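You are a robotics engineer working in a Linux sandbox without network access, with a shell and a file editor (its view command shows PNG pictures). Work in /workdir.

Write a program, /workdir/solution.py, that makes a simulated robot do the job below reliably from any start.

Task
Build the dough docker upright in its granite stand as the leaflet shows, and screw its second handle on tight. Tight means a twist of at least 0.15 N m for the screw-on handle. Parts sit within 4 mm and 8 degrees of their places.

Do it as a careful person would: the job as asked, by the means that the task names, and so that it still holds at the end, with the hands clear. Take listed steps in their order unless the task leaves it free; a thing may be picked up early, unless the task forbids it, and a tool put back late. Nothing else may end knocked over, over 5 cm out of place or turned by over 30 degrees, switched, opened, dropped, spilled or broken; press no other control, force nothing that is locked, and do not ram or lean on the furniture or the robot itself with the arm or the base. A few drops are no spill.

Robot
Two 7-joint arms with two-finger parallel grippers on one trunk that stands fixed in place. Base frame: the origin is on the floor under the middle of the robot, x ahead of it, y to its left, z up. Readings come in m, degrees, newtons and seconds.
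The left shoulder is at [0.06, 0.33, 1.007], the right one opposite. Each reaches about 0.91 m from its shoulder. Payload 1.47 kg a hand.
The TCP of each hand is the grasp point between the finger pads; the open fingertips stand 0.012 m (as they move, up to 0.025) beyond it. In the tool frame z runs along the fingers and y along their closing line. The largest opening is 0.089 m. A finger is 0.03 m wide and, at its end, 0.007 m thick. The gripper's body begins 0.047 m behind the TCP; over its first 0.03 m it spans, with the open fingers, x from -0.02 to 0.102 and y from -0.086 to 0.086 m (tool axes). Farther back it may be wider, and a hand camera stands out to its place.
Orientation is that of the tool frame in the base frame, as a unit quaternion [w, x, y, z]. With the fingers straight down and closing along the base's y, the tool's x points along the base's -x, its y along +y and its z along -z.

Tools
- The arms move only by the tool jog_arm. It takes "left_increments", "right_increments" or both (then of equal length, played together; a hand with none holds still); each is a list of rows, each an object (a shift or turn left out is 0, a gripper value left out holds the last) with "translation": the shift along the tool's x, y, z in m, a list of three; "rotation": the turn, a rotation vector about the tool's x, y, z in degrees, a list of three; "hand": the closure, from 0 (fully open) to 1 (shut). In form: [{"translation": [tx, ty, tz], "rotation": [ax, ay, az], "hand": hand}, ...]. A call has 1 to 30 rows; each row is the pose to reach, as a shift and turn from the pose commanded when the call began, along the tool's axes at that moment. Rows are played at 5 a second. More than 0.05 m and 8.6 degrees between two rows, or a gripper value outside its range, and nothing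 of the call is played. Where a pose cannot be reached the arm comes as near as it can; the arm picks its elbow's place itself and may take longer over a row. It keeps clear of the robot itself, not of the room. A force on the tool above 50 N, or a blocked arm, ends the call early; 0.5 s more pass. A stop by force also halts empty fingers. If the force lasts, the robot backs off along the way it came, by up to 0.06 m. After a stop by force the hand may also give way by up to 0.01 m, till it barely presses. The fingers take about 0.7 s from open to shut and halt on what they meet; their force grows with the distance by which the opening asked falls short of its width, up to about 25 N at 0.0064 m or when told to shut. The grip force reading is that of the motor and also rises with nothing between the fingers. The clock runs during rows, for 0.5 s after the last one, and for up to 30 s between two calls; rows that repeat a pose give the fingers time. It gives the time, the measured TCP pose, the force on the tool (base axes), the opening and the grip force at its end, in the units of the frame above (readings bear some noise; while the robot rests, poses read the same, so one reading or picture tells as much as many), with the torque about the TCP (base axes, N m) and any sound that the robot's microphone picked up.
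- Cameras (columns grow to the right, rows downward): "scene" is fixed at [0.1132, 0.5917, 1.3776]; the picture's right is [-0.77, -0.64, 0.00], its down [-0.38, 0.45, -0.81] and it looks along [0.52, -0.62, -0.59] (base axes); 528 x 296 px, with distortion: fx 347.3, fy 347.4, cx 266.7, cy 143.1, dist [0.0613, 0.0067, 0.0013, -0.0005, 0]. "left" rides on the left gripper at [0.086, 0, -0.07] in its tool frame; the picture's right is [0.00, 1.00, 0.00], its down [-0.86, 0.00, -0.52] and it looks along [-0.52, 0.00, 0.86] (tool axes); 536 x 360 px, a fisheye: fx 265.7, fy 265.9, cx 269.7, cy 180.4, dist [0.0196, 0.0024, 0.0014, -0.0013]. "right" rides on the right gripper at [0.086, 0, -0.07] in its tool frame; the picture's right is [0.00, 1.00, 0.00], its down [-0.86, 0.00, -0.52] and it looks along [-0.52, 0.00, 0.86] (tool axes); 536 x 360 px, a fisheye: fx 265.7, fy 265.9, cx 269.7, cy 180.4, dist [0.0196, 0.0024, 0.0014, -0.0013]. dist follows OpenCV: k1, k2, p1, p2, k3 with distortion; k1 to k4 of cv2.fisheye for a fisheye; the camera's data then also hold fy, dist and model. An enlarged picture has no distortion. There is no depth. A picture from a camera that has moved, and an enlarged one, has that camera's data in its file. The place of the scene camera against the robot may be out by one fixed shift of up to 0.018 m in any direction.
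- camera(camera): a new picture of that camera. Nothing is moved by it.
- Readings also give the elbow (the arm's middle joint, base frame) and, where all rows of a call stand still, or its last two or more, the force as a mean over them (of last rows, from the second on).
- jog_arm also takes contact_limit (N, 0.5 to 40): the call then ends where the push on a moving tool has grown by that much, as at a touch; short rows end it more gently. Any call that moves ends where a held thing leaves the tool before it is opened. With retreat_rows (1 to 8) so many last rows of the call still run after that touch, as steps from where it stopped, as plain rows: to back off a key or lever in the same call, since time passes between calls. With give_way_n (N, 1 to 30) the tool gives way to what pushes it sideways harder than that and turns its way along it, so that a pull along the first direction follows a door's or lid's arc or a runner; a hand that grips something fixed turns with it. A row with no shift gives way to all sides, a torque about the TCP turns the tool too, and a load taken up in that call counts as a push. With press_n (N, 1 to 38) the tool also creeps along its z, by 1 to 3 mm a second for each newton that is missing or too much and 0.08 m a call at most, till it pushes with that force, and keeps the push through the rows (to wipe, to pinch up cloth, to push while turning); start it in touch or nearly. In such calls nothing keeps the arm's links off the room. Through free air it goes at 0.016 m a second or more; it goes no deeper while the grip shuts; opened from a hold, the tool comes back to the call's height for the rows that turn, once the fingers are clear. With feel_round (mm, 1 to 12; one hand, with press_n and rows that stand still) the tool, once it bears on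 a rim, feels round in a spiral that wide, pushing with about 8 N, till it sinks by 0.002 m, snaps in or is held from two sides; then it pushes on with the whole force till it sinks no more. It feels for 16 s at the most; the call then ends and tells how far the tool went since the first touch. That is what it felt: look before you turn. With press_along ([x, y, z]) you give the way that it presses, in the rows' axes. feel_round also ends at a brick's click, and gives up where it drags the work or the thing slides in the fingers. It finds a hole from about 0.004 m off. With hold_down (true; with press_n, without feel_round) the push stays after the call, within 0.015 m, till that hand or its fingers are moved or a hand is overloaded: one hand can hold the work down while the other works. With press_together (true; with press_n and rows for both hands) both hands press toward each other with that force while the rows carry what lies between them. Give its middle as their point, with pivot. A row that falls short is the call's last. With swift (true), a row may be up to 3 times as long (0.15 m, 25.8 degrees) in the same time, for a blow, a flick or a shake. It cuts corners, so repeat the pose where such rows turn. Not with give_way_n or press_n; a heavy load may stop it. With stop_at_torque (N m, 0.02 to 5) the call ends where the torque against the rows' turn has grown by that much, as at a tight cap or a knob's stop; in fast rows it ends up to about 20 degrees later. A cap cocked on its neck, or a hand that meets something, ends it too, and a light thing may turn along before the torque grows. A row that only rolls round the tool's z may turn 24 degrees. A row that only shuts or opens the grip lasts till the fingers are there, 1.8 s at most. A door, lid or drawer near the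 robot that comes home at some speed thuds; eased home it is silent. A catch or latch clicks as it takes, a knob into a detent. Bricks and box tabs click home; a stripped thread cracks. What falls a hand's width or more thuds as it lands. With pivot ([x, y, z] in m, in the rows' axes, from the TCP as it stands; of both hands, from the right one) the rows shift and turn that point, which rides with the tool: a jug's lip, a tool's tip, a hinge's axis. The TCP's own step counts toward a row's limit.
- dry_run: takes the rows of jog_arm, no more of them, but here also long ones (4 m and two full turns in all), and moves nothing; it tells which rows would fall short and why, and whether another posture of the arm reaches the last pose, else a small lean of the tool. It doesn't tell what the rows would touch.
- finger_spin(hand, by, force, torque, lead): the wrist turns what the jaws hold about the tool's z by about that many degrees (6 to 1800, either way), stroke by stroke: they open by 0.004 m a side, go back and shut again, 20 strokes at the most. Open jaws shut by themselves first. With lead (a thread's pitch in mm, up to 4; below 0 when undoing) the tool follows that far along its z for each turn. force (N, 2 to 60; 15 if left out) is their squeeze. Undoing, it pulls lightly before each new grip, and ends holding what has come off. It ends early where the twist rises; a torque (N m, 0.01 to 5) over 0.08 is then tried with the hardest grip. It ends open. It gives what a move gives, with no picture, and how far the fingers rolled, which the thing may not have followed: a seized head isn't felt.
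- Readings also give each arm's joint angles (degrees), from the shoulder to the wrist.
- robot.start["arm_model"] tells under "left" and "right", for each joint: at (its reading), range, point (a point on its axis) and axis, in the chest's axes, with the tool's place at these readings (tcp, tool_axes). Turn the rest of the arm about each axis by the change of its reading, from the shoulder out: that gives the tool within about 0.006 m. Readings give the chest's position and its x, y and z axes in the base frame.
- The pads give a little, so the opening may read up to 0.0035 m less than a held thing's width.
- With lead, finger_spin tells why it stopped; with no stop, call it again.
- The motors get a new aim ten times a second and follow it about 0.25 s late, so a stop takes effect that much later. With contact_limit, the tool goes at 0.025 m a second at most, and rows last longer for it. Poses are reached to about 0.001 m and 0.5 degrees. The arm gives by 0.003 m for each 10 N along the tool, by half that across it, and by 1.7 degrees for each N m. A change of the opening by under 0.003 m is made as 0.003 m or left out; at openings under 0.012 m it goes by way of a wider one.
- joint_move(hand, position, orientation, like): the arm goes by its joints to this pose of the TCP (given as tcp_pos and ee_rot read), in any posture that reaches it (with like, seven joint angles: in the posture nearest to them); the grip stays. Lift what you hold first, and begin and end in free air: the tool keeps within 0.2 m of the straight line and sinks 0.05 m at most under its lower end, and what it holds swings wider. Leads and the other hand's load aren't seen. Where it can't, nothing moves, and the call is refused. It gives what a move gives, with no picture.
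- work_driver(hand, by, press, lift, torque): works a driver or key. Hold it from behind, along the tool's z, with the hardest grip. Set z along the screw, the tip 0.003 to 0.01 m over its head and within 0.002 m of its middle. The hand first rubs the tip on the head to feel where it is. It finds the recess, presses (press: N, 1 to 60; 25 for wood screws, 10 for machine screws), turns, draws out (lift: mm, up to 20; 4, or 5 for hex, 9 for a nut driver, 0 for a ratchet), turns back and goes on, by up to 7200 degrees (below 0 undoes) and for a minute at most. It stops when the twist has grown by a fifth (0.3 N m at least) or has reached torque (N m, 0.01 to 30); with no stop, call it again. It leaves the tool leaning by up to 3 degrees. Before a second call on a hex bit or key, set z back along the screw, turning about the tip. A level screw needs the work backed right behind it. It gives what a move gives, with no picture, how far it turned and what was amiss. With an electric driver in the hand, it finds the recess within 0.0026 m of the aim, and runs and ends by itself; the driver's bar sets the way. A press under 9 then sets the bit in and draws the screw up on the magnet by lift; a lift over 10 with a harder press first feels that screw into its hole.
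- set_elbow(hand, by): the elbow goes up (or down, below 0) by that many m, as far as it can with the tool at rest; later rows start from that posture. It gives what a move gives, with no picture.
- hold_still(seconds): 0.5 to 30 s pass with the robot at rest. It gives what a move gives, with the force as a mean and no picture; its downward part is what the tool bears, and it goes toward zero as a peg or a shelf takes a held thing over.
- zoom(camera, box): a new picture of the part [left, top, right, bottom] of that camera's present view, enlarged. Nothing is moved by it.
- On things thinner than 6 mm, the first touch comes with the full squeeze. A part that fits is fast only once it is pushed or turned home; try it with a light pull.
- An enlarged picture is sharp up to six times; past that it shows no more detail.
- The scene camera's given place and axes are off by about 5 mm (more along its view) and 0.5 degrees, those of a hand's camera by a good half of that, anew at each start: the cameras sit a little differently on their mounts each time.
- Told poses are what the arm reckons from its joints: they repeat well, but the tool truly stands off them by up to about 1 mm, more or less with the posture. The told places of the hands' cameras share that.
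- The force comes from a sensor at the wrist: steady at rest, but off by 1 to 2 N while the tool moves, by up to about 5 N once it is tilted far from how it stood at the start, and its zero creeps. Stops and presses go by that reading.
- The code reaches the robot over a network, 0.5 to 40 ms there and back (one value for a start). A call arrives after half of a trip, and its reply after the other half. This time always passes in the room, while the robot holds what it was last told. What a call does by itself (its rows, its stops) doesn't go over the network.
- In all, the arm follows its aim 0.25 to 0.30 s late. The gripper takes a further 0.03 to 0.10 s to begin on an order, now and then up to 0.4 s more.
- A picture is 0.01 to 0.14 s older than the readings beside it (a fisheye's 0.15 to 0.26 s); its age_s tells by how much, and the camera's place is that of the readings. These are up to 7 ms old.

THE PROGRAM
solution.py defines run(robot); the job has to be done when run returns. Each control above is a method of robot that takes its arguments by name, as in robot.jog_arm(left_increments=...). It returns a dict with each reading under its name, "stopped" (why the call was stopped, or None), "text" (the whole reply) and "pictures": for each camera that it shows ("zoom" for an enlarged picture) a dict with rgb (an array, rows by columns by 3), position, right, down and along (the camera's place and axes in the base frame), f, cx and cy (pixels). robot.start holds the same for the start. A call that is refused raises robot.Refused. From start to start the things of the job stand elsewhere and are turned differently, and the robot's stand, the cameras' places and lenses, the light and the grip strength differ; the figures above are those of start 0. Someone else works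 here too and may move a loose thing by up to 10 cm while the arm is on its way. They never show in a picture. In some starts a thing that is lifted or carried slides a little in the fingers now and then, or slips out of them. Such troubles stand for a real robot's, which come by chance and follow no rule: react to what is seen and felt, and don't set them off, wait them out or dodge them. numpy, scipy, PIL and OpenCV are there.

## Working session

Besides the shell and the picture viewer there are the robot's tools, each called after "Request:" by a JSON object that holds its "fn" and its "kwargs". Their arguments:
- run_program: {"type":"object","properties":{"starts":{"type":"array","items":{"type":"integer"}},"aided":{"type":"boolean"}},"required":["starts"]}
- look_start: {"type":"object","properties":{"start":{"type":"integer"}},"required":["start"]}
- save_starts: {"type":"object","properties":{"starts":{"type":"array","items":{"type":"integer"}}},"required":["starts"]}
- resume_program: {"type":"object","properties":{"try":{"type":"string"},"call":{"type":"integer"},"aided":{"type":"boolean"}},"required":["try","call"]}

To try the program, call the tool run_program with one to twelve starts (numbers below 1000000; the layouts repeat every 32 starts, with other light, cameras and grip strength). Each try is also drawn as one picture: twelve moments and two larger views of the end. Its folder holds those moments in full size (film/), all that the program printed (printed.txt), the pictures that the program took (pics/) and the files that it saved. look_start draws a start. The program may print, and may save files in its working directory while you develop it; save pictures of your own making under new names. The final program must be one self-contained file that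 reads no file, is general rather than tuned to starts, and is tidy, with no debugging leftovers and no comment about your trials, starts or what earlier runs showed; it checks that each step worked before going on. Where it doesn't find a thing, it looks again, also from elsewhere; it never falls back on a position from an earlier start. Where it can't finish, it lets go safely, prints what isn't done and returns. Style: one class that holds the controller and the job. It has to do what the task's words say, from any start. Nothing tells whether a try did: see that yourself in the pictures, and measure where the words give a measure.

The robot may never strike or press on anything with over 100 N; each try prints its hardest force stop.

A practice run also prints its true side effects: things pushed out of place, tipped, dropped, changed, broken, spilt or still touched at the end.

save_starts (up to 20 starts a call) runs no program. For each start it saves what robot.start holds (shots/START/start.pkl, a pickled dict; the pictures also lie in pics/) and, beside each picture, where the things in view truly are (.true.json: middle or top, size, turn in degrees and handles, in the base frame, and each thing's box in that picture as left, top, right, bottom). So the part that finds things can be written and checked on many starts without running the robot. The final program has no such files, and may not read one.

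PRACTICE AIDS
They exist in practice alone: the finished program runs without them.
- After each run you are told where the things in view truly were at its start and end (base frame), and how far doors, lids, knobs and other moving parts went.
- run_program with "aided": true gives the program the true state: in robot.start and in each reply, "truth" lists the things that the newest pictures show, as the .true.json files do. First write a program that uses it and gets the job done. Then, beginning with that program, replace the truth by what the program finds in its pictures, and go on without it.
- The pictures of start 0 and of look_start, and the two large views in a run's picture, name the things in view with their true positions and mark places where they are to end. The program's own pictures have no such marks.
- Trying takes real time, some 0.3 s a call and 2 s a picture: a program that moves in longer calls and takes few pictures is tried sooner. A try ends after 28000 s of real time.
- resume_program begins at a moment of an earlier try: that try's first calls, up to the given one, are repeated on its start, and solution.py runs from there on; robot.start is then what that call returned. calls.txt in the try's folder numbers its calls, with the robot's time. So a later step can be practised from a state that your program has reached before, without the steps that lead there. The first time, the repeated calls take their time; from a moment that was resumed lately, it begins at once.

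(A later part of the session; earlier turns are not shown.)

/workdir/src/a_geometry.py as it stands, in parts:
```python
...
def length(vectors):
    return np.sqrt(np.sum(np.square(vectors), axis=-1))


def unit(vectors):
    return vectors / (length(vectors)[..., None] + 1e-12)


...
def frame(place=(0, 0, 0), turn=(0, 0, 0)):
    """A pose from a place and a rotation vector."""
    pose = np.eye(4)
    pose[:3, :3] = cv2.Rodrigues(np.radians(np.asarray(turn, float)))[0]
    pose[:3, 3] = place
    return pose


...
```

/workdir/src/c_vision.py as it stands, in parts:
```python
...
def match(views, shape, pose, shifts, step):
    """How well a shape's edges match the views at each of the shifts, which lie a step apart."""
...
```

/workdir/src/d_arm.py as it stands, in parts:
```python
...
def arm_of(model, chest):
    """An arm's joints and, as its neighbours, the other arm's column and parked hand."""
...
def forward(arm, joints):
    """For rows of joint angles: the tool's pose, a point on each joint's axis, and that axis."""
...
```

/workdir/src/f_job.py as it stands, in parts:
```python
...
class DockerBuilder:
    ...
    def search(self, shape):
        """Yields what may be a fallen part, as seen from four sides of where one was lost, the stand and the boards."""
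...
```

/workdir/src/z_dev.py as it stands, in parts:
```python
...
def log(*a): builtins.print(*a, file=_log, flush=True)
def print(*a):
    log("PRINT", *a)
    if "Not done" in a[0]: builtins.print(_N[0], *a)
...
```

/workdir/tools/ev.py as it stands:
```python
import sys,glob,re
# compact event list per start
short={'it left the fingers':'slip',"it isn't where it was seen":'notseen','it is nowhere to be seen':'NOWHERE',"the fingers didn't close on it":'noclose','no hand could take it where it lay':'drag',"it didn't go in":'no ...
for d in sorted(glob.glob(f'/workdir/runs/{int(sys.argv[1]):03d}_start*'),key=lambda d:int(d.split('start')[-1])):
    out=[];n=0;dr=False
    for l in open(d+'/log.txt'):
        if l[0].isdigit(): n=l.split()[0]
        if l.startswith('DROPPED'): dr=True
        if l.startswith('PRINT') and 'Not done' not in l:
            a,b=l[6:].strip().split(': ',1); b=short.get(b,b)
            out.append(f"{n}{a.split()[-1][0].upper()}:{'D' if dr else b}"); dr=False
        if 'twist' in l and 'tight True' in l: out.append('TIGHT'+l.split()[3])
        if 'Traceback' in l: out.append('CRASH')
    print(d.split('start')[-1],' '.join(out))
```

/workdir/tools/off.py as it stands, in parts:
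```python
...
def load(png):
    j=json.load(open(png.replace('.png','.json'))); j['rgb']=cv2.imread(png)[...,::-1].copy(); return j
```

```bash
cd /workdir; python tools/ev.py 023 2>&1 | cut -c1-400 | head -90; cat tools/t30.py
```

```text
43 346C:gone TIGHT0.79
47 65W:noclose TIGHT0.59
68 64W:met TIGHT0.54
69 TIGHT0.71
70 45A:joint_move was refused: it found no way there; nothing moved 47A:joint_move was refused: it found no way there; nothing moved 49A:joint_move was refused: it found no way there; nothing moved 51A:joint_move was refused: it found no way there; nothing moved 53A:joint_move was refused: it found no way there; nothing moved 55A:joint_move was refused: it found no way there; nothing moved 57A:joi
71 65W:noclose 413H:slip 449H:joint_move was refused: it found no way there; nothing moved 451H:joint_move was refused: it found no way there; nothing moved TIGHT0.87
72 TIGHT0.69
75 TIGHT0.65
76 50A:noin TIGHT0.56
78 82S:gone 205S:slip TIGHT0.62
79 TIGHT0.71
99 66W:slip 275W:the arm was held up 359W:slip 372W:NOTPLACED 404W:noclose 437W:noclose 469W:noclose 502W:noclose 536W:noclose TIGHT0.78
from lk import *
import re
# replay logged joint_move pairs through route(): count of None and of added stops
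for r,s,qa,qb,h in ((22,64,[19,27,2,108,38,56,56],[51,31,0,138,24,-50,-5],'left'),(22,65,[53,20,1,118,-44,48,-64],[55,25,0,146,27,-52,-5],'right')):
    L=looks(rundir(r,s)); T=things([l for l in L if l['kind']=='scene_in'][0])
    st=pickle.load(open(f'/workdir/shots/{s%32}/start.pkl','rb')); arm=arm_of(st['arm_model'][h],frame(st['chest position']))
    th=[Record(shape=TABLE,pose=rise(TABLE_TOP))]+[t for t in T if t.shape in (BOARD,WALL,LEAFLET,HOLDER,STAND)]
    w=route(arm,np.array(qa,float),np.array(qb,float),hand_balls(0.026),th)
    print(s,w.round(),forward(arm,w)[0][:,:3,3].round(3))
    q=np.linspace(qa,qb,11); print(forward(arm,q)[0][:,2,3].round(3))
```

```bash
cd /workdir; cat tools/lk.py | head -40; sed -n 70,82p runs/023_start70/log.txt | cut -c1-250; ls runs/023_start70; grep -n "joint_move" runs/023_start70/calls.txt | head -30 | cut -c1-300
```

```text
from off import *
SH={s.name:s for s in (WHEEL,SPACER,COLLAR,HANDLE,AXLE,STAND,HOLDER,BOARD,LEAFLET,WALL,FINGERS)}
def rundir(n,s=None): return sorted(glob.glob(f'/workdir/runs/{int(n):03d}_start{s if s is not None else "*"}'))[0]
def looks(d):
    L=pickle.load(open(d+'/looks.pkl','rb'))
    nums=[int(l.split()[0]) for l in open(d+'/log.txt') if len(l.split())>1 and l.split()[1] in('zoom','camera') and 'REFUSED' not in l]
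    fs=[f for f in sorted(glob.glob(d+'/pics/*.png'),key=lambda f:int(f.split('/')[-1].split('_')[0])) if not f.split('/')[-1].startswith('000_')]
    m=dict(zip(nums[::-1],fs[::-1])) if len(fs)>=len(nums) else dict(zip(nums,fs))
    for l in L:
        for v in l['views']: v['file']=m.get(v['number'])
        l['n']=l['views'][-1]['number']
    return L
def vw(l): return [masked(view_of(load(v['file']),v['pose']),v['hiding']) for v in l['views']]
def things(l): return [Record(shape=SH[n],pose=p,support=s) for n,p,s in l['found']]
if __name__=='__main__':
    d=rundir(*sys.argv[1].split('.')); L=looks(d); want=[int(a) for a in sys.argv[2:] if a.isdigit()]; names=[a for a in sys.argv[2:] if not a.isdigit()]
    ims=[]
    for n in sorted({l['n'] for l in L}):
        ls=[l for l in L if l['n']==n]
        if want and n not in want: continue
        if names and not any(a in l['kind']+l['found'][0][0] for l in ls for a in names if l['kind']!='scene_in' or a=='scene'): continue
        if any(l['kind']=='settled' for l in ls): ls=[l for l in ls if l['kind']=='settled']
        for v in vw(ls[0]):
            im=draw(v,[t for l in ls for t in things(l)],gamma=0.8); cv2.putText(im,f"{n} "+' '.join('%.2f'%t.support for l in ls for t in things(l)[:2]),(5,25),0,0.8,(0,255,255),2); ims.append(im)
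    k=len(ims); tile(ims,min(k,3) if k<=6 else 4 if k<=12 else 5,size=None if k<=6 else 400 if k<=12 else 320)
38 hold_still r {} t 79.6 [0.6528, -0.4881, 0.8872] q [-7, 29, 0, 95, -34, 56, 102] w 0.0888 F [0.01, -0.01, 0.39] Tz -0.02 
39 zoom right {'box': [124, 0, 422, 297]}
    best_fit axle [ 0.6558 -0.5242  0.8209] sup 0.60 tilt 46.1 hd -86.1 ERR [-0.2 -2.2 -0.1] T46 Y-85.0
    settled axle [ 0.6558 -0.5241  0.8225] sup 0.57 tilt 45.7 hd -88.6 ERR [-0.2 -2.1  1.5] T46 Y-85.0
40 jog_arm r {'n': 1, 'hand': 0.59} t 80.9 [0.6528, -0.4881, 0.8872] q [-7, 29, 0, 95, -34, 56, 102] w 0.0356 F [0.0, 0.0, 0.3] Tz -0.02 
41 jog_arm r {'n': 1} t 81.8 [0.6543, -0.5025, 0.8612] q [-7, 32, -1, 95, -36, 53, 104] w 0.0356 F [0.1, -0.5, 0.1] Tz -0.02 
42 jog_arm r {'contact_limit': 5, 'n': 8} t 84.0 [0.6553, -0.5168, 0.835] q [-8, 35, -2, 95, -37, 50, 104] w 0.0356 F [-0.3, -0.1, 0.2] Tz 0.01 
43 jog_arm r {'n': 1, 'hand': 1.0} t 85.2 [0.6554, -0.5167, 0.8352] q [-8, 35, -2, 95, -37, 50, 104] w 0.01 F [-0.1, -0.4, 0.4] Tz 0.03 
44 jog_arm r {'n': 2} t 86.2 [0.6543, -0.5068, 0.8941] q [-7, 29, -1, 94, -35, 56, 101] w 0.01 F [-0.2, -0.6, -1.3] Tz -0.01 
  > plan_delivery final True cost 0.29 place [0.5867 0.0488 0.748 ] q [ 34.  28.  -0. 159.  -2. -82.  -0.] cpu 0.1
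45 joint_move REFUSED joint_move was refused: it found no way there; nothing moved
PRINT axle: joint_move was refused: it found no way there; nothing moved
46 jog_arm r {'n': 3} t 90.0 [0.6547, -0.5065, 0.954] q [-6, 26, -1, 90, -32, 63, 96] w 0.01 F [-0.3, -0.1, -1.5] Tz -0.01 
calls.txt
clock.txt
film
film.png
log.txt
looks.pkl
pics
printed.txt
solution.py
2:2 4.4 s joint_move
8:8 10.9 s joint_move
13:13 14.6 s joint_move
16:16 17.1 s joint_move
19:19 19.5 s joint_move
22:22 22.2 s joint_move
23:23 23.6 s joint_move
26:26 26.4 s joint_move
29:29 29.6 s joint_move
32:32 62.8 s joint_move
33:33 66.8 s joint_move
36:36 75.8 s joint_move
37:37 78.6 s joint_move
52:52 118.0 s joint_move
55:55 124.7 s joint_move
58:58 127.8 s joint_move
61:61 131.1 s joint_move
64:64 134.7 s joint_move
65:65 136.6 s joint_move
68:68 139.8 s joint_move
71:71 143.5 s joint_move
74:74 177.4 s joint_move
77:77 183.7 s joint_move
85:85 196.8 s joint_move
86:86 197.9 s joint_move
90:90 203.3 s joint_move
94:94 212.0 s joint_move
99:99 230.8 s joint_move
107:107 244.4 s joint_move
110:110 248.6 s joint_move
```

```bash
cd /workdir/tools; cat > t32.py <<'EOF'
from lk import *
import re
def dev(arm,qa,qb):
    q=np.linspace(qa,qb,41); T=forward(arm,q)[0]; p=T[:,:3,3]
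    a,b=p[0],p[-1]; u=unit(b-a); s=np.clip((p-a)@u,0,length(b-a)); d=length(p-a-s[:,None]*u).max()
    d2=length(p-np.linspace(a,b,41)).max()
    return d,d2,min(a[2],b[2])-p[:,2].min(),p[:,0].min()
rows=[]
for d in sorted(glob.glob('/workdir/runs/02[0-3]_start*')):
    s=int(d.split('start')[-1])
    try: st=pickle.load(open(f'/workdir/shots/{s%32}/start.pkl','rb'))
    except Exception: continue
    arms={h[0]:arm_of(st['arm_model'][h],frame(st['chest position'])) for h in ('left','right')}
    last={}; goal=None; hand=None
    for l in open(d+'/log.txt'):
        m=re.match(r"(\d+) (\w+) ([lr]) (\{.*?\}) t .* q (\[.*?\]) w",l)
        if m:
            h=m[3]; q=np.array(eval(m[5]),float); hand=h
            if m[2]=='joint_move' and h in last:
                rows.append((d[-11:],m[1],'ok',last[h],q,*dev(arms[h],last[h],q)))
            last[h]=q
        m=re.search(r"plan_delivery.* q \[(.*?)\]",l)
        if m: goal=np.array([float(x) for x in m[1].split()])
        if 'REFUSED' in l and goal is not None:
            rows.append((d[-11:],l.split()[0],'REF',last[hand],goal,*dev(arms[hand],last[hand],goal)))
for r in rows:
    if r[2]=='REF' or r[3][5]*r[4][5]<0 or r[5]>0.16: print(r[0],r[1],r[2],r[3].astype(int).tolist(),r[4].astype(int).tolist(),np.round(r[5:],3))
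EOF
PYTHONPATH=. python t32.py | cut -c1-170
```

```text
Traceback (most recent call last):
  File "/workdir/tools/t32.py", line 1, in <module>
    from lk import *
  File "/workdir/tools/lk.py", line 1, in <module>
    from off import *
  File "/workdir/tools/off.py", line 3, in <module>
    for _f in sorted(glob.glob('/workdir/src/[a-y]_*.py')): exec(compile(open(_f).read(),_f,'exec'),globals())
                                                            ~~~~^^^^^^^^^^^^^^^^^^^^^^^^^^^^^^^^^^^^^^^^^^^^^^
  File "/workdir/src/a_geometry.py", line 10, in <module>
    import cv2
ModuleNotFoundError: No module named 'cv2'
```

```bash
cd /workdir/tools; echo $PYTHONPATH; python t32.py | cut -c1-170
```

```text
/020_start1 357 ok [-6, -26, 0, 122, 2, 70, -7] [71, 57, 0, 67, -58, 34, 70] [0.211 0.232 0.    0.376]
/020_start1 397 ok [30, 24, 2, 79, -4, 62, 6] [1, 49, -1, 108, 0, -42, 0] [0.088 0.089 0.    0.624]
/020_start1 400 ok [1, 49, -1, 108, 0, -42, 0] [-1, 50, 2, 74, -1, 33, -2] [0.017 0.032 0.013 0.777]
/020_start1 429 ok [44, -6, 1, 140, 1, 32, -1] [35, 33, 3, 134, -25, -47, 5] [0.031 0.046 0.    0.381]
/020_start1 436 ok [35, 33, 0, 142, -27, -54, 3] [-6, -26, 0, 122, 2, 70, -7] [0.167 0.169 0.    0.435]
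020_start13 287 ok [-6, -26, 0, 122, 2, 70, -7] [71, 54, -1, 68, -40, 50, 79] [0.17  0.185 0.    0.391]
020_start13 416 ok [24, -16, 1, 118, 0, 63, 0] [52, 37, 0, 138, 23, -65, -2] [0.08  0.109 0.    0.475]
020_start13 423 ok [53, 41, 3, 145, 24, -76, 1] [-14, -6, -1, 139, 0, 32, 0] [0.125 0.127 0.002 0.431]
020_start14 568 ok [24, -6, 1, 140, 0, 32, 0] [33, 27, 0, 143, 3, -50, 0] [0.016 0.036 0.001 0.473]
020_start14 576 ok [33, 26, 0, 152, 4, -56, 0] [33, 17, -2, 113, 1, 35, 1] [0.047 0.048 0.013 0.501]
020_start15 33 ok [-6, -26, -1, 121, 2, 70, -6] [4, 18, 0, 138, 5, -41, -3] [0.041 0.07  0.    0.462]
020_start15 36 ok [4, 18, 0, 138, 5, -41, -3] [1, 34, 0, 76, 2, 45, -6] [0.03  0.044 0.007 0.665]
020_start15 430 ok [42, 12, 3, 90, -1, 63, 0] [36, 37, 0, 138, 7, -65, -1] [0.098 0.102 0.    0.488]
020_start15 437 ok [37, 42, 1, 146, 8, -77, 0] [-6, -26, -1, 122, 2, 70, -7] [0.148 0.157 0.    0.459]
/020_start2 516 ok [23, -16, 2, 118, 1, 63, -1] [44, 43, 0, 123, 15, -56, -4] [0.068 0.092 0.    0.474]
/020_start2 523 ok [44, 45, 2, 132, 16, -68, -2] [43, -6, 2, 140, 1, 32, -1] [0.041 0.062 0.    0.381]
/020_start3 358 ok [-6, -26, 0, 122, 2, 70, -7] [60, 56, -1, 68, -37, 34, 43] [0.172 0.187 0.    0.46 ]
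/020_start5 394 ok [24, 12, 1, 90, 0, 63, 0] [16, 40, -1, 116, -21, -38, 10] [0.056 0.072 0.    0.604]
/020_start5 402 ok [16, 39, -2, 126, -20, -46, 7] [21, 12, 5, 91, -1, 62, 1] [0.068 0.081 0.    0.602]
/020_start7 309 ok [-6, -26, 0, 122, 2, 70, -7] [64, 50, 1, 71, -4, 38, 8] [0.171 0.179 0.    0.386]
/020_start8 364 ok [29, 26, 1, 76, 1, 64, -1] [11, 53, -1, 99, 15, -38, -7] [0.085 0.085 0.    0.631]
/020_start8 367 ok [11, 53, -1, 99, 16, -38, -7] [-2, 58, -1, 65, 49, 36, -81] [0.032 0.057 0.025 0.803]
/020_start9 33 ok [-6, -27, -1, 122, 2, 69, -7] [11, 36, 2, 124, -20, -46, 6] [0.117 0.118 0.    0.461]
/020_start9 36 ok [11, 36, 2, 124, -21, -46, 6] [-6, -26, -1, 122, 1, 70, -6] [0.117 0.118 0.    0.458]
/020_start9 398 ok [-6, -27, -1, 122, 2, 69, -7] [12, 53, -1, 98, 17, -37, -8] [0.089 0.1   0.    0.461]
/020_start9 401 ok [12, 53, -1, 98, 17, -37, -8] [8, 12, -3, 91, 1, 63, 0] [0.051 0.07  0.    0.654]
/020_start9 411 ok [26, -6, -1, 140, 0, 32, 0] [31, 31, 0, 137, 1, -38, 0] [0.015 0.027 0.    0.473]
/020_start9 418 ok [36, 29, -2, 145, 8, -44, -2] [-5, -26, -1, 122, 1, 70, -7] [0.101 0.108 0.    0.459]
/020_start9 433 ok [42, -6, 3, 140, 1, 32, -1] [32, 30, 0, 140, 2, -50, 0] [0.033 0.04  0.    0.382]
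/020_start9 441 ok [32, 30, 0, 148, 2, -58, 0] [26, -6, -1, 139, 0, 32, 0] [0.023 0.043 0.    0.479]
021_start32 451 ok [24, -6, 2, 140, 0, 32, 0] [35, 42, 1, 123, -11, -44, 3] [0.042 0.046 0.    0.47 ]
021_start32 458 ok [39, 37, 2, 123, -5, -40, 1] [25, -6, 0, 140, 0, 32, 0] [0.04  0.043 0.    0.473]
021_start32 615 ok [40, 12, 5, 91, -1, 62, 1] [47, 35, -1, 144, 16, -68, 0] [0.107 0.109 0.003 0.488]
021_start32 622 ok [48, 41, 1, 150, 18, -80, 2] [-6, -26, 0, 122, 2, 70, -7] [0.156 0.168 0.    0.44 ]
021_start33 469 ok [-6, -26, 0, 122, 2, 70, -7] [70, 57, 0, 67, -57, 34, 70] [0.208 0.228 0.    0.387]
021_start33 479 ok [70, 57, 1, 67, -55, 34, 68] [5, -16, 0, 118, 0, 62, 0] [0.162 0.175 0.    0.376]
021_start33 503 ok [-6, -26, 0, 122, 2, 70, -7] [72, 59, -1, 64, -54, 36, 71] [0.212 0.231 0.    0.377]
021_start33 580 ok [31, 24, 0, 80, -2, 61, 5] [1, 50, 0, 108, 1, -42, 0] [0.086 0.087 0.    0.625]
021_start33 583 ok [1, 50, 0, 108, 1, -42, 0] [-1, 50, 1, 74, 0, 33, -2] [0.022 0.032 0.016 0.774]
021_start33 612 ok [41, -6, 4, 140, 1, 32, -1] [35, 31, 3, 134, -26, -45, 6] [0.031 0.045 0.    0.382]
021_start33 619 ok [35, 31, 0, 142, -27, -54, 3] [-6, -26, -1, 122, 2, 70, -7] [0.167 0.169 0.    0.44 ]
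021_start34 33 ok [-6, -26, -1, 122, 1, 70, -7] [11, 38, -27, 145, -13, -82, 16] [0.088 0.135 0.    0.458]
021_start34 36 ok [11, 38, -27, 145, -13, -82, 16] [3, -6, 2, 140, 0, 32, 0] [0.053 0.076 0.029 0.514]
021_start34 976 ok [24, 40, 1, 76, 1, 50, -6] [19, 34, 1, 119, -14, -38, 6] [0.042 0.05  0.015 0.684]
021_start34 979 ok [19, 34, 1, 119, -14, -38, 6] [19, 25, 0, 97, 0, 58, 49] [0.055 0.059 0.021 0.608]
021_start34 1151 ok [22, -16, 3, 118, 1, 63, -1] [43, 42, 0, 124, 15, -56, -4] [0.066 0.091 0.    0.474]
021_start34 1158 ok [43, 44, 2, 132, 15, -66, -2] [47, -6, -2, 139, 0, 32, 0] [0.042 0.06  0.    0.386]
021_start35 33 ok [-6, -26, -1, 122, 2, 70, -7] [18, 46, -25, 123, -4, -66, 19] [0.081 0.118 0.    0.459]
021_start35 36 ok [18, 45, -25, 123, -4, -66, 19] [-1, 43, -1, 67, 0, 35, 1] [0.056 0.063 0.01  0.713]
021_start35 413 ok [-5, -26, -1, 121, 1, 70, -6] [60, 56, -1, 67, -38, 34, 43] [0.175 0.189 0.    0.462]
021_start35 423 ok [59, 56, 2, 66, -35, 35, 40] [-7, -20, 0, 128, 2, 57, -8] [0.162 0.172 0.    0.483]
021_start35 455 ok [-6, -26, -1, 122, 1, 70, -7] [61, 57, -1, 65, -33, 35, 42] [0.18  0.193 0.    0.458]
021_start35 496 ok [-6, -26, 0, 122, 2, 70, -7] [61, 58, -1, 64, -32, 36, 40] [0.176 0.189 0.    0.46 ]
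021_start35 773 ok [-9, -6, -6, 140, -1, 32, 1] [-21, 48, 25, 141, -29, -76, -19] [0.093 0.094 0.044 0.5  ]
021_start35 776 ok [-21, 48, 24, 141, -29, -76, -19] [-19, -6, 4, 140, 1, 32, -1] [0.091 0.091 0.035 0.5  ]
021_start36 33 ok [-6, -26, 0, 122, 2, 70, -7] [41, 37, -27, 147, 16, -76, 16] [0.078 0.131 0.008 0.459]
021_start36 36 ok [41, 37, -27, 147, 16, -76, 16] [28, -6, -3, 140, -1, 32, 1] [0.072 0.074 0.04  0.473]
021_start37 79 ok [25, -16, 0, 118, 0, 62, 0] [30, 10, 5, 156, 1, -60, -1] [0.064 0.085 0.002 0.478]
021_start37 95 ok [14, 31, 0, 130, -19, -57, 7] [-8, -18, 0, 126, 2, 57, -8] [0.105 0.106 0.    0.503]
021_start37 114 ok [7, 1, 14, 111, 2, 43, -4] [57, 40, -26, 139, 4, -74, 16] [0.083 0.09  0.009 0.552]
021_start37 117 ok [57, 40, -26, 139, 4, -74, 16] [47, 12, -2, 91, 0, 62, 0] [0.109 0.116 0.012 0.484]
021_start38 46 ok [43, -16, 2, 118, 1, 62, 0] [34, 28, 0, 158, -2, -81, 0] [0.102 0.119 0.003 0.384]
021_start38 55 ok [34, 41, 2, 137, -2, -72, -1] [-5, -27, -1, 122, 1, 70, -7] [0.153 0.156 0.    0.457]
021_start38 609 ok [-7, -26, 0, 121, 2, 70, -7] [65, 45, 2, 79, -8, 43, -66] [0.162 0.171 0.    0.351]
021_start38 911 ok [3, 11, 2, 91, 0, 62, 0] [8, 45, 0, 121, -25, -52, 6] [0.098 0.099 0.    0.657]
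021_start38 914 ok [8, 45, 0, 121, -25, -52, 6] [-6, -27, 0, 122, 2, 70, -7] [0.132 0.133 0.    0.458]
021_start39 344 ok [-6, -26, 0, 122, 2, 70, -7] [62, 56, 1, 60, 2, 50, -12] [0.171 0.179 0.    0.398]
021_start41 33 ok [-6, -26, -1, 122, 2, 70, -7] [12, 36, 1, 124, -21, -46, 7] [0.119 0.12  0.    0.459]
021_start41 36 ok [12, 36, 1, 124, -21, -46, 7] [-6, -26, 0, 122, 2, 70, -7] [0.117 0.118 0.    0.46 ]
021_start41 45 REF [20, 60, -3, 54, 24, 46, 96] [53, 32, 0, 95, -68, 77, 125] [0.074 0.077 0.021 0.57 ]
021_start41 47 REF [20, 57, -4, 50, 23, 53, 99] [53, 32, 0, 95, -68, 77, 125] [0.066 0.072 0.043 0.57 ]
021_start41 602 ok [-6, -26, 0, 122, 2, 70, -7] [42, 38, 1, 118, 18, -42, -8] [0.116 0.12  0.    0.46 ]
021_start41 605 ok [42, 38, 1, 118, 18, -42, -8] [-6, -26, -1, 122, 1, 70, -7] [0.118 0.122 0.    0.458]
021_start41 738 ok [11, -6, -6, 140, -1, 32, 1] [17, 28, 1, 138, -13, -51, 3] [0.049 0.05  0.007 0.513]
021_start41 744 ok [2, 29, 0, 154, -28, -68, -1] [9, 3, 0, 127, 0, 50, 99] [0.088 0.089 0.037 0.51 ]
021_start45 55 ok [6, 3, 15, 109, 2, 43, -5] [39, 42, -37, 144, 4, -76, 24] [0.097 0.11  0.028 0.607]
021_start45 58 ok [39, 42, -37, 144, 4, -76, 24] [6, 12, -1, 90, 0, 63, 0] [0.113 0.128 0.028 0.613]
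021_start45 489 ok [-6, -26, 0, 122, 2, 70, -7] [71, 54, -1, 67, -37, 50, 76] [0.172 0.186 0.    0.387]
021_start45 756 ok [-6, -26, 0, 122, 2, 70, -7] [14, 44, 0, 115, -21, -45, 8] [0.126 0.127 0.    0.46 ]
021_start45 762 ok [26, 39, 0, 130, -5, -54, 1] [14, 14, -2, 111, 1, 55, 102] [0.067 0.072 0.015 0.571]
021_start45 801 ok [7, 15, -1, 113, 19, 52, 84] [19, 38, 0, 130, -12, -53, 2] [0.088 0.089 0.022 0.577]
021_start45 804 ok [19, 38, 0, 130, -12, -53, 2] [-6, -27, -1, 122, 1, 70, -7] [0.121 0.124 0.    0.457]
021_start45 931 ok [26, -16, -1, 118, -1, 63, 0] [-28, 51, 31, 138, -30, -71, -23] [0.064 0.134 0.022 0.477]
021_start45 934 ok [-28, 51, 31, 138, -30, -71, -23] [-7, -26, 0, 122, 2, 70, -7] [0.131 0.154 0.016 0.459]
021_start45 967 ok [20, 12, 5, 91, -1, 62, 1] [13, 46, 1, 113, -21, -45, 8] [0.061 0.079 0.    0.607]
021_start45 970 ok [13, 46, 1, 113, -21, -45, 8] [11, 4, -4, 130, 19, 39, 113] [0.079 0.08  0.    0.535]
021_start45 1097 ok [25, -15, 0, 118, 0, 63, 0] [7, 25, 1, 136, -28, -48, 9] [0.051 0.085 0.    0.477]
021_start45 1100 ok [7, 25, 1, 136, -28, -48, 9] [6, -6, -1, 140, 0, 32, 0] [0.054 0.055 0.003 0.514]
021_start45 1134 REF [22, 40, -1, 68, 16, 75, 77] [26, 14, 0, 99, 2, 52, -8] [0.006 0.006 0.    0.601]
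021_start45 1221 ok [-5, -26, -1, 122, 1, 70, -7] [25, 28, 1, 140, -5, -52, 1] [0.11  0.114 0.    0.459]
021_start45 1224 ok [25, 28, 1, 140, -5, -52, 1] [-6, -27, 0, 122, 2, 70, -7] [0.112 0.115 0.    0.458]
021_start45 1237 ok [-6, -26, -1, 121, 2, 70, -7] [22, 40, 1, 128, -7, -53, 1] [0.122 0.124 0.    0.462]
021_start45 1240 ok [22, 40, 1, 128, -7, -53, 1] [4, 13, -1, 115, 20, 53, 82] [0.089 0.09  0.018 0.569]
021_start45 1471 ok [7, 15, -1, 113, 19, 52, 85] [18, 28, 1, 140, -13, -54, 2] [0.08  0.089 0.041 0.577]
021_start45 1474 ok [18, 28, 1, 140, -13, -54, 2] [30, 9, 4, 118, 0, 54, -116] [0.046 0.068 0.037 0.465]
021_start45 1638 ok [-6, -26, 0, 121, 2, 70, -7] [13, 47, 1, 110, -21, -43, 8] [0.128 0.129 0.    0.463]
021_start45 1641 ok [13, 47, 1, 110, -21, -43, 8] [8, 12, -4, 91, 1, 62, -1] [0.086 0.087 0.    0.659]
021_start46 129 ok [45, 12, 0, 91, 0, 62, 0] [51, 21, -3, 137, 16, -53, -5] [0.077 0.081 0.005 0.485]
021_start46 145 ok [53, 22, 1, 148, 25, -66, -5] [0, -19, -1, 127, 0, 57, 0] [0.108 0.119 0.001 0.458]
021_start46 766 ok [25, -6, 0, 140, 0, 32, 0] [33, 27, 0, 143, 3, -50, -1] [0.017 0.036 0.001 0.473]
021_start46 774 ok [35, 13, 0, 148, 7, -25, -4] [22, 43, 0, 70, 12, 77, 48] [0.046 0.058 0.027 0.504]
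022_start40 33 ok [-6, -26, -1, 122, 2, 70, -7] [51, 37, -30, 145, 23, -71, 15] [0.076 0.132 0.014 0.459]
022_start40 36 ok [51, 37, -30, 145, 23, -71, 15] [26, 12, -2, 90, 0, 63, 0] [0.129 0.13  0.032 0.595]
022_start40 67 ok [-6, -26, 0, 122, 2, 70, -7] [54, 38, -33, 147, 23, -72, 18] [0.074 0.136 0.021 0.46 ]
022_start40 70 ok [54, 38, -33, 147, 23, -72, 18] [15, 29, -1, 81, -18, 51, 45] [0.137 0.137 0.06  0.585]
022_start40 432 ok [30, 25, 0, 79, 1, 61, -1] [11, 52, -1, 100, 15, -37, -7] [0.08 0.08 0.   0.63]
022_start40 435 ok [11, 52, -1, 100, 15, -37, -7] [-5, 48, 1, 74, 62, 35, -92] [0.068 0.071 0.021 0.8  ]
022_start43 389 ok [27, 43, 1, 52, 3, 67, -7] [-13, 46, 0, 116, -16, -47, 5] [0.114 0.122 0.    0.706]
022_start43 392 ok [-13, 46, 0, 116, -16, -47, 5] [-5, 50, 0, 75, -5, 31, 7] [0.029 0.038 0.017 0.731]
022_start43 422 ok [16, 38, 3, 90, 33, 63, 61] [36, 13, 0, 142, 10, -35, -5] [0.032 0.069 0.012 0.551]
022_start43 431 ok [36, 15, 0, 145, 12, -24, -6] [43, 12, 2, 91, 0, 62, 0] [0.057 0.057 0.    0.486]
022_start43 497 ok [7, -6, -2, 140, 0, 32, 0] [35, 33, 2, 138, 9, -51, -3] [0.05  0.053 0.    0.513]
022_start43 506 ok [37, 17, 2, 150, 11, -47, -3] [42, 23, 2, 103, -20, 51, -94] [0.049 0.075 0.032 0.502]
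022_start43 557 ok [22, 5, 0, 106, 2, 44, -4] [-6, 46, 0, 116, -8, -46, 3] [0.065 0.07  0.    0.613]
022_start43 560 ok [-6, 46, 0, 116, -8, -46, 3] [6, 52, 0, 58, -30, 57, -107] [0.073 0.074 0.016 0.739]
022_start43 570 ok [18, -6, 7, 139, 1, 32, -1] [38, 31, -1, 138, 8, -49, -1] [0.017 0.037 0.    0.479]
022_start43 578 ok [38, 31, 0, 147, 8, -57, 0] [48, -6, -3, 140, 0, 32, 0] [0.038 0.045 0.    0.381]
022_start44 33 ok [-6, -26, -1, 122, 2, 70, -7] [-31, 39, 29, 143, -5, -77, -18] [0.066 0.127 0.002 0.459]
022_start44 37 ok [-6, 18, 0, 148, -6, -66, 2] [2, 31, -2, 80, -11, 46, 26] [0.035 0.071 0.034 0.613]
022_start47 33 ok [-6, -26, -1, 122, 2, 70, -7] [33, 42, -33, 139, 3, -74, 21] [0.075 0.127 0.001 0.459]
022_start47 36 ok [33, 42, -33, 139, 3, -74, 21] [2, 34, -1, 75, 3, 46, -5] [0.09  0.094 0.031 0.638]
022_start47 430 ok [43, 12, 2, 91, 0, 62, 0] [38, 38, -1, 137, 7, -64, 0] [0.094 0.099 0.    0.485]
022_start47 437 ok [38, 41, 0, 145, 8, -75, 1] [-6, -26, 0, 122, 2, 70, -7] [0.144 0.152 0.    0.459]
022_start47 533 ok [-23, 54, 70, 65, -14, 56, -51] [28, 19, 1, 141, -2, -27, 1] [0.132 0.151 0.012 0.553]
022_start47 541 ok [28, 18, 1, 150, -2, -35, 1] [26, -6, 0, 140, 0, 32, 0] [0.012 0.024 0.    0.469]
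022_start64 394 REF [19, 27, 2, 108, 38, 56, 56] [51, 31, 0, 138, 24, -50, -5] [0.067 0.079 0.052 0.494]
022_start64 396 REF [19, 21, 1, 106, 36, 63, 61] [51, 31, 0, 138, 24, -50, -5] [0.084 0.084 0.049 0.494]
022_start64 398 ok [19, 17, 1, 102, 34, 70, 65] [51, 30, 1, 138, 25, -50, -6] [0.081 0.089 0.031 0.491]
022_start64 405 ok [51, 32, 3, 146, 25, -58, -3] [-6, -26, -1, 122, 2, 70, -7] [0.133 0.144 0.    0.449]
022_start65 385 ok [-6, -27, -1, 122, 2, 70, -7] [71, 58, -1, 67, -55, 34, 68] [0.213 0.233 0.    0.381]
022_start65 425 ok [30, 26, 1, 77, 0, 63, 4] [1, 49, -1, 109, 0, -43, 1] [0.088 0.09  0.    0.627]
022_start65 428 ok [1, 49, -1, 109, 0, -43, 1] [-1, 51, 0, 72, 3, 36, -4] [0.02  0.035 0.015 0.772]
022_start65 456 REF [53, 20, 1, 118, -44, 48, -64] [55, 25, 0, 146, 27, -52, -5] [0.123 0.13  0.042 0.37 ]
022_start65 458 REF [52, 14, 3, 117, -40, 55, -70] [55, 25, 0, 146, 27, -52, -5] [0.132 0.135 0.048 0.372]
022_start65 460 ok [52, 9, 4, 113, -37, 62, -75] [54, 26, 1, 146, 27, -52, -5] [0.13  0.142 0.018 0.377]
022_start65 467 ok [55, 27, 4, 154, 28, -60, -1] [-6, -27, 0, 122, 2, 70, -7] [0.137 0.151 0.    0.403]
022_start66 33 ok [-6, -26, -1, 122, 2, 70, -7] [-52, 43, 41, 147, -13, -75, -27] [0.052 0.14  0.028 0.459]
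022_start66 36 ok [-52, 43, 41, 147, -13, -75, -27] [-5, 26, 0, 88, -2, 41, 4] [0.107 0.107 0.058 0.595]
022_start66 400 ok [23, -16, 2, 118, 1, 63, -1] [44, 42, 0, 123, 15, -56, -4] [0.066 0.091 0.    0.474]
022_start66 407 ok [44, 45, 1, 132, 15, -67, -2] [44, -6, 1, 140, 0, 32, 0] [0.042 0.061 0.    0.382]
022_start67 33 ok [-5, -26, -1, 122, 1, 70, -7] [-26, 46, 27, 124, -2, -64, -19] [0.055 0.109 0.    0.459]
022_start67 36 ok [-26, 46, 27, 124, -2, -64, -19] [-2, 46, 1, 63, -1, 37, 0] [0.062 0.068 0.015 0.71 ]
022_start67 370 ok [-6, -26, 0, 122, 2, 70, -7] [61, 56, -2, 67, -35, 34, 42] [0.174 0.188 0.    0.46 ]
022_start67 445 ok [53, 13, 3, 105, -47, 67, -73] [37, 23, 1, 135, 13, -28, -7] [0.113 0.113 0.006 0.459]
022_start67 452 ok [40, 16, -1, 140, 18, -18, -10] [-6, -26, 0, 122, 2, 70, -7] [0.076 0.08  0.    0.459]
022_start73 33 ok [-6, -27, -1, 122, 1, 69, -7] [12, 37, 1, 124, -21, -46, 7] [0.119 0.12  0.    0.46 ]
022_start73 36 ok [13, 37, 1, 124, -20, -47, 7] [32, 37, 2, 71, -30, 54, -44] [0.065 0.065 0.005 0.668]
022_start73 46 ok [42, 12, 4, 90, -1, 63, 1] [48, 34, 0, 137, 24, -66, -4] [0.11  0.111 0.003 0.481]
022_start73 55 ok [44, 48, -2, 114, 21, -56, -6] [-6, -26, -1, 122, 2, 70, -7] [0.135 0.143 0.    0.459]
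022_start73 398 ok [-6, -26, 0, 122, 2, 70, -7] [12, 53, -1, 98, 17, -37, -8] [0.085 0.099 0.    0.46 ]
022_start73 401 ok [12, 53, -1, 98, 17, -37, -8] [18, 53, -2, 65, -57, 41, 88] [0.098 0.106 0.018 0.806]
022_start77 33 ok [-6, -26, -1, 122, 1, 70, -7] [-16, 38, 23, 142, 4, -78, -14] [0.079 0.126 0.    0.458]
022_start77 36 ok [-16, 38, 23, 142, 4, -78, -14] [2, 30, 1, 81, -3, 44, 7] [0.083 0.09  0.02  0.62 ]
022_start77 309 ok [-6, -26, 0, 122, 1, 70, -7] [71, 54, -1, 67, -36, 50, 75] [0.173 0.186 0.    0.385]
022_start77 405 ok [24, -16, 1, 118, 0, 63, 0] [52, 38, 0, 137, 23, -65, -2] [0.081 0.109 0.    0.475]
022_start77 413 ok [56, 26, 0, 150, 27, -67, -2] [-7, -26, 0, 122, 2, 70, -7] [0.138 0.151 0.    0.44 ]
022_start78 439 ok [-7, -26, 0, 121, 2, 70, -7] [37, 40, 0, 120, -12, -40, 5] [0.147 0.148 0.    0.462]
022_start78 446 ok [28, 27, 2, 131, -20, -39, 7] [-6, -19, -1, 127, 2, 57, -8] [0.11  0.112 0.    0.499]
023_start43 390 ok [27, 42, 0, 53, 3, 66, -7] [-14, 46, 0, 116, -16, -47, 5] [0.114 0.122 0.    0.711]
023_start43 393 ok [-14, 46, 0, 116, -16, -47, 5] [-6, 50, 0, 76, -5, 31, 6] [0.027 0.038 0.013 0.73 ]
023_start43 422 ok [17, 38, 3, 90, 33, 63, 61] [38, 13, -2, 143, 9, -35, -4] [0.032 0.07  0.014 0.545]
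023_start43 431 ok [36, 28, 0, 149, 6, -56, 0] [7, -16, -2, 118, -1, 62, 0] [0.09  0.1   0.    0.503]
023_start47 33 ok [-6, -26, -1, 122, 2, 70, -7] [-18, 39, 24, 138, 4, -76, -15] [0.07  0.123 0.    0.459]
023_start47 36 ok [-18, 39, 24, 138, 4, -76, -15] [1, 34, 0, 75, 3, 46, -6] [0.08  0.089 0.023 0.641]
023_start47 430 ok [42, 12, 3, 90, -1, 63, 1] [38, 37, 0, 138, 8, -65, 0] [0.098 0.102 0.    0.488]
023_start47 437 ok [38, 40, 1, 145, 8, -74, 0] [-6, -26, -1, 122, 1, 70, -7] [0.145 0.153 0.    0.458]
023_start68 33 ok [-5, -26, -1, 122, 1, 70, -7] [42, 37, -27, 147, 16, -76, 16] [0.08  0.132 0.008 0.459]
023_start68 36 ok [42, 37, -27, 147, 16, -76, 16] [9, 12, -4, 91, 1, 62, -1] [0.117 0.125 0.026 0.59 ]
023_start69 395 ok [41, -6, 4, 140, 1, 32, -1] [37, 44, 3, 120, -24, -55, 5] [0.032 0.058 0.    0.382]
023_start69 402 ok [35, 43, 1, 130, -25, -62, 2] [19, -6, 6, 139, 1, 32, 0] [0.073 0.074 0.    0.476]
023_start70 45 REF [-7, 29, -1, 94, -35, 56, 101] [34, 28, 0, 159, -2, -82, 0] [0.162 0.179 0.086 0.451]
023_start70 47 REF [-6, 26, -1, 90, -32, 63, 96] [34, 28, 0, 159, -2, -82, 0] [0.17  0.187 0.071 0.451]
023_start70 49 REF [-6, 24, -1, 83, -30, 71, 92] [34, 28, 0, 159, -2, -82, 0] [0.185 0.203 0.052 0.451]
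023_start70 51 REF [-5, 24, -1, 74, -29, 79, 88] [34, 28, 0, 159, -2, -82, 0] [0.201 0.219 0.04  0.451]
023_start70 53 REF [-5, 26, -2, 64, -28, 86, 84] [34, 28, 0, 159, -2, -82, 0] [0.221 0.237 0.033 0.451]
023_start70 55 REF [-5, 26, -2, 64, -28, 86, 84] [34, 28, 0, 159, -2, -82, 0] [0.221 0.237 0.033 0.451]
023_start70 57 REF [-5, 26, -2, 64, -28, 86, 84] [34, 28, 0, 159, -2, -82, 0] [0.221 0.237 0.033 0.451]
023_start70 59 ok [-5, 26, -2, 64, -28, 86, 84] [36, 12, 1, 150, -25, -59, 7] [0.209 0.209 0.021 0.418]
023_start70 62 ok [33, 2, -1, 161, -31, -60, 9] [-2, -18, 0, 126, 0, 57, -2] [0.124 0.131 0.012 0.382]
023_start70 102 REF [46, -6, -1, 140, 0, 32, 0] [42, 20, 0, 147, -21, -52, 5] [0.043 0.046 0.013 0.382]
023_start70 104 REF [46, -12, 0, 134, 0, 42, 0] [42, 20, 0, 147, -21, -52, 5] [0.046 0.056 0.001 0.382]
023_start70 106 REF [45, -15, 0, 127, 0, 53, 0] [42, 20, 0, 147, -21, -52, 5] [0.06  0.071 0.    0.384]
023_start70 108 REF [45, -16, 0, 118, 0, 63, 0] [42, 20, 0, 147, -21, -52, 5] [0.075 0.087 0.    0.384]
023_start70 110 ok [44, -15, 0, 112, 0, 68, 0] [39, 20, 3, 147, -20, -52, 4] [0.083 0.096 0.    0.392]
023_start70 118 ok [40, 24, 0, 155, -20, -64, 0] [1, -11, -2, 119, 0, 57, -2] [0.135 0.136 0.001 0.38 ]
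023_start70 148 REF [42, 23, 2, 109, -14, 61, -34] [34, 27, 0, 159, -2, -82, 0] [0.083 0.116 0.051 0.443]
023_start70 151 ok [43, -16, 2, 118, 0, 62, 0] [34, 27, 1, 159, -2, -82, 0] [0.103 0.119 0.005 0.387]
023_start70 157 ok [33, 30, 2, 131, -2, -57, -1] [24, 12, 1, 90, 0, 63, 0] [0.076 0.084 0.001 0.576]
023_start70 165 REF [24, -16, 1, 118, 0, 62, 0] [23, 28, 0, 158, -20, -81, -2] [0.116 0.125 0.006 0.457]
023_start70 167 REF [24, -15, 1, 112, 0, 68, 0] [23, 28, 0, 158, -20, -81, -2] [0.127 0.138 0.006 0.457]
023_start70 169 REF [24, -15, 1, 112, 0, 68, 0] [23, 28, 0, 158, -20, -81, -2] [0.127 0.138 0.006 0.457]
023_start70 171 REF [24, -15, 1, 112, 0, 68, 0] [23, 28, 0, 158, -20, -81, -2] [0.127 0.138 0.006 0.457]
023_start70 173 REF [24, -15, 1, 112, 0, 68, 0] [62, 30, 0, 147, 26, -73, -2] [0.107 0.134 0.    0.404]
023_start70 175 REF [24, -15, 1, 112, 0, 68, 0] [62, 30, 0, 147, 26, -73, -2] [0.107 0.134 0.    0.404]
023_start70 177 REF [24, -15, 1, 112, 0, 68, 0] [62, 30, 0, 147, 26, -73, -2] [0.107 0.134 0.    0.404]
023_start70 179 REF [24, -15, 1, 112, 0, 68, 0] [62, 30, 0, 147, 26, -73, -2] [0.107 0.134 0.    0.404]
023_start70 181 REF [24, -15, 1, 112, 0, 68, 0] [62, 30, 0, 147, 26, -73, -2] [0.107 0.134 0.    0.404]
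023_start70 182 REF [24, -15, 1, 112, 0, 68, 0] [62, 30, 0, 147, 26, -73, -2] [0.107 0.134 0.    0.404]
023_start70 184 REF [24, -15, 1, 112, 0, 68, 0] [62, 30, 0, 147, 26, -73, -2] [0.107 0.134 0.    0.404]
023_start70 186 REF [24, -15, 1, 112, 0, 68, 0] [62, 30, 0, 147, 26, -73, -2] [0.107 0.134 0.    0.404]
023_start71 183 ok [-7, -26, 0, 122, 2, 70, -7] [62, 56, 1, 60, 2, 50, -12] [0.173 0.182 0.    0.398]
023_start71 405 ok [9, 34, 0, 87, -3, 44, 10] [7, 36, 0, 131, -3, -41, 2] [0.043 0.043 0.003 0.665]
023_start71 416 ok [7, 26, 0, 139, -3, -40, 2] [-7, -17, -1, 125, 2, 57, -9] [0.055 0.062 0.    0.508]
023_start71 440 ok [5, 35, 1, 85, 8, 46, -29] [8, 32, 0, 132, 4, -33, -1] [0.038 0.038 0.001 0.66 ]
023_start71 449 REF [13, 4, -2, 140, 10, -19, -6] [15, 52, 0, 61, 30, 77, 66] [0.064 0.065 0.    0.635]
023_start71 451 REF [-26, -4, 40, 135, 33, -8, -26] [15, 52, 0, 61, 30, 77, 66] [0.064 0.064 0.    0.636]
023_start72 33 ok [-6, -26, -1, 121, 1, 70, -7] [-3, 38, 28, 141, 22, -82, -18] [0.098 0.142 0.    0.461]
023_start72 36 ok [-3, 38, 28, 141, 22, -82, -18] [0, -6, 4, 140, 0, 32, 0] [0.04  0.08  0.016 0.514]
023_start75 362 ok [27, 43, 0, 52, 2, 67, -6] [-13, 46, 0, 116, -16, -47, 6] [0.112 0.12  0.    0.712]
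023_start75 365 ok [-13, 46, 0, 116, -16, -47, 6] [-6, 51, 1, 74, -4, 33, 6] [0.029 0.04  0.013 0.731]
023_start75 395 ok [18, 37, 0, 90, 34, 63, 61] [37, 13, 0, 142, 10, -36, -5] [0.028 0.07  0.012 0.546]
023_start75 405 ok [36, 10, 2, 152, 10, -42, -4] [42, 47, 0, 61, -12, 82, -46] [0.048 0.096 0.028 0.502]
023_start76 33 ok [-6, -27, -1, 122, 2, 70, -7] [-31, 39, 29, 143, -5, -76, -18] [0.069 0.126 0.001 0.457]
023_start76 36 ok [-31, 39, 29, 143, -5, -76, -18] [-15, 12, 0, 90, 0, 63, 0] [0.118 0.124 0.019 0.619]
023_start78 443 ok [24, -6, 1, 140, 1, 32, 0] [32, 29, 0, 142, 2, -51, -1] [0.017 0.037 0.    0.472]
023_start78 451 ok [32, 29, 1, 151, 3, -58, -1] [45, -7, 0, 140, 0, 31, 0] [0.04  0.045 0.    0.386]
023_start79 33 ok [-6, -26, -1, 122, 2, 70, -7] [-19, 39, 26, 138, 4, -75, -17] [0.069 0.122 0.    0.459]
023_start79 36 ok [-19, 39, 26, 138, 4, -75, -17] [0, 35, 2, 74, 1, 46, -4] [0.078 0.088 0.023 0.642]
023_start79 397 ok [42, 12, 4, 90, -1, 63, 1] [38, 37, -1, 138, 7, -65, 0] [0.098 0.102 0.    0.481]
023_start79 404 ok [38, 41, 0, 145, 7, -75, 1] [-6, -26, 0, 122, 2, 70, -7] [0.145 0.153 0.    0.459]
023_start99 33 ok [-6, -26, -1, 122, 1, 70, -7] [17, 46, -24, 123, -4, -66, 18] [0.08  0.117 0.    0.458]
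023_start99 36 ok [17, 46, -24, 123, -4, -66, 18] [-2, 44, 1, 66, -2, 36, 1] [0.059 0.065 0.011 0.711]
023_start99 397 ok [-6, -26, -1, 122, 2, 70, -7] [61, 55, -2, 69, -35, 33, 41] [0.175 0.189 0.    0.459]
023_start99 430 ok [-6, -26, 0, 122, 2, 70, -7] [61, 57, -1, 65, -33, 36, 41] [0.175 0.188 0.    0.46 ]
023_start99 529 ok [-6, -26, -1, 122, 2, 70, -7] [61, 57, -2, 64, -31, 36, 41] [0.176 0.189 0.    0.459]
023_start99 562 ok [-6, -26, 0, 121, 2, 70, -7] [61, 59, 0, 60, -32, 39, 44] [0.178 0.19  0.    0.463]
023_start99 681 ok [44, 31, 1, 102, -44, 47, -74] [43, 21, 1, 132, 23, -34, -12] [0.098 0.103 0.012 0.503]
023_start99 689 ok [43, 33, 2, 139, 16, -51, -4] [-6, -26, -1, 122, 1, 70, -6] [0.121 0.128 0.    0.458]
```

```bash
cd /workdir; grep -v -e hold_still -e "zoom" -e REFUSED -e "was refused" -e "camera " runs/023_start70/log.txt | sed -n 66,190p | grep -e axle -e plan_ -e PRINT -e STOP -e contact -e granite | cut -c1-200 | head -70
```

```text
  > plan_delivery final True cost 0.29 place [0.5867 0.0488 0.748 ] q [ 34.  28.  -0. 159.  -2. -82.  -0.] cpu 0.2
  > plan_delivery final True cost 0.29 place [0.5867 0.0488 0.748 ] q [ 34.  28.  -0. 159.  -2. -82.  -0.] cpu 0.1
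  > plan_delivery final False cost 1.11 place [0.4187 0.084  0.74  ] q [ 38.  30.  -0. 147. -22. -72.   1.] cpu 0.5
59 joint_move r {'like': [36.77, 12.24, 0.0, 150.54, -26.28, -59.33, 7.8]} t 118.0 [0.4137, 0.0712, 0.9866] q [36, 12, 1, 150, -25, -59, 7] w 0.0 F [0.1, 0.3, 0.3] Tz -0.03 STOP stopped (right hand): 
PRINT axle: it left the fingers
    scene_in granite stand [0.5866 0.0494 0.761 ] sup 0.76 tilt 0.0 hd 36.4 ERR [-0.4 -0.6  0. ] T0 Y127.0
    scene_in axle [0.4554 0.2076 0.758 ] sup 0.63 tilt 87.7 hd 121.4 ERR [0.4 1.6 0. ] T87 Y77.0
    best_fit axle [0.4556 0.2055 0.7582] sup 0.66 tilt 87.9 hd 105.8 ERR [ 0.6 -0.5  0.2] T87 Y77.0
    settled axle [0.4555 0.2054 0.7576] sup 0.65 tilt 87.6 hd 93.0 ERR [ 0.5 -0.6 -0.4] T87 Y77.0
  > plan_pick None cpu 0.1
  > plan_pick axle w 0.01 left cost 2.98 tilt 65 at [-0.0216  0.      0.1151] cpu 1.0
    best_fit axle [0.456  0.2047 0.7568] sup 0.64 tilt 88.3 hd 86.0 ERR [ 1.  -1.3 -1.2] T87 Y77.0
    settled axle [0.456  0.2047 0.7569] sup 0.65 tilt 88.3 hd 84.6 ERR [ 1.  -1.3 -1.1] T87 Y77.0
89 jog_arm l {'contact_limit': 5, 'n': 8} t 189.2 [0.4585, 0.2136, 0.7788] q [5, 13, 2, 136, 37, 40, 54] w 0.036 F [-0.5, 0.1, 0.2] Tz 0.05 
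  > plan_delivery final True cost 0.97 place [0.5866 0.0494 0.748 ] q [ 65.  29.  -0. 103. -64.  81. 133.] cpu 0.2
    in_fingers axle [ 0.4802 -0.03    0.8994] sup 0.10 tilt 0.2 hd 36.5 ERR [ 1.2 -1.   0.4] T19 Y30.0
    level_fit granite stand [0.5864 0.0481 0.761 ] sup 0.46 tilt 0.0 hd 36.4 ERR [-0.6 -1.9  0. ] T0 Y127.0
PRINT axle: it can't be lined up with its place
  > plan_delivery final True cost 0.97 place [0.5866 0.0494 0.748 ] q [ 65.  29.  -0. 104. -64.  81. 133.] cpu 0.1
    in_fingers axle [ 0.4801 -0.0298  0.8993] sup 0.10 tilt 0.2 hd 36.3 ERR [ 1.1 -0.8  0.3] T18 Y30.0
    level_fit granite stand [0.5868 0.0479 0.761 ] sup 0.45 tilt 0.0 hd 36.4 ERR [-0.2 -2.1  0. ] T0 Y127.0
PRINT axle: it can't be lined up with its place
  > plan_delivery final False cost 1.07 place [ 0.4185 -0.1166  0.74  ] q [ 42.  20.   0. 147. -21. -52.   5.] cpu 0.5
  > plan_delivery final False cost 1.07 place [ 0.4185 -0.1166  0.74  ] q [ 42.  20.   0. 147. -21. -52.   5.] cpu 0.5
  > plan_delivery final False cost 1.07 place [ 0.4185 -0.1166  0.74  ] q [ 42.  20.   0. 147. -21. -52.   5.] cpu 0.6
  > plan_delivery final False cost 1.07 place [ 0.4185 -0.1166  0.74  ] q [ 42.  20.   0. 147. -21. -52.   5.] cpu 0.7
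  > plan_delivery final False cost 1.07 place [ 0.4185 -0.1166  0.74  ] q [ 42.  20.   0. 147. -21. -52.   5.] cpu 0.6
    in_fingers axle [ 0.4185 -0.1172  0.9032] sup 0.09 tilt 0.2 hd -60.1 ERR [-0.5 -2.2  1.2] T18 Y-67.0
114 jog_arm l {'contact_limit': 2.5, 'n': 16} t 237.0 [0.4085, -0.0979, 0.8534] q [42, 33, 1, 144, -18, -62, 0] w 0.01 F [-0.3, -0.7, 0.6] Tz 0.13 STOP stopped in row 16 (left hand): the force on the 
    scene_in granite stand [0.5869 0.0492 0.761 ] sup 0.80 tilt 0.0 hd 36.4 ERR [-0.1 -0.8  0. ] T0 Y127.0
    scene_in axle [ 0.4378 -0.026   0.7578] sup 0.63 tilt 87.9 hd 99.2 ERR [-0.2  1.  -0.2] T87 Y-93.0
    best_fit axle [ 0.438  -0.0261  0.756 ] sup 0.64 tilt 89.8 hd 35.7 ERR [ 0.   0.9 -2. ] T87 Y-93.0
    settled axle [ 0.438  -0.0261  0.756 ] sup 0.64 tilt 89.8 hd 42.7 ERR [ 0.   0.9 -2. ] T87 Y-93.0
  > plan_pick None cpu 0.1
  > plan_pick axle w 0.01 right cost 1.84 tilt 75 at [-0.0143  0.      0.1088] cpu 1.3
    best_fit axle [ 0.4388 -0.0327  0.7547] sup 0.44 tilt 91.6 hd -123.6 ERR [ 0.8 -5.7 -3.3] T87 Y-93.0
    settled axle [ 0.4391 -0.0299  0.7542] sup 0.53 tilt 92.1 hd -79.2 ERR [ 1.1 -2.9 -3.8] T87 Y-93.0
145 jog_arm r {'contact_limit': 5, 'n': 8} t 311.7 [0.4388, -0.0262, 0.7687] q [43, 29, 1, 112, -15, 53, -32] w 0.0356 F [0.2, -0.3, 0.3] Tz -0.03 
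```

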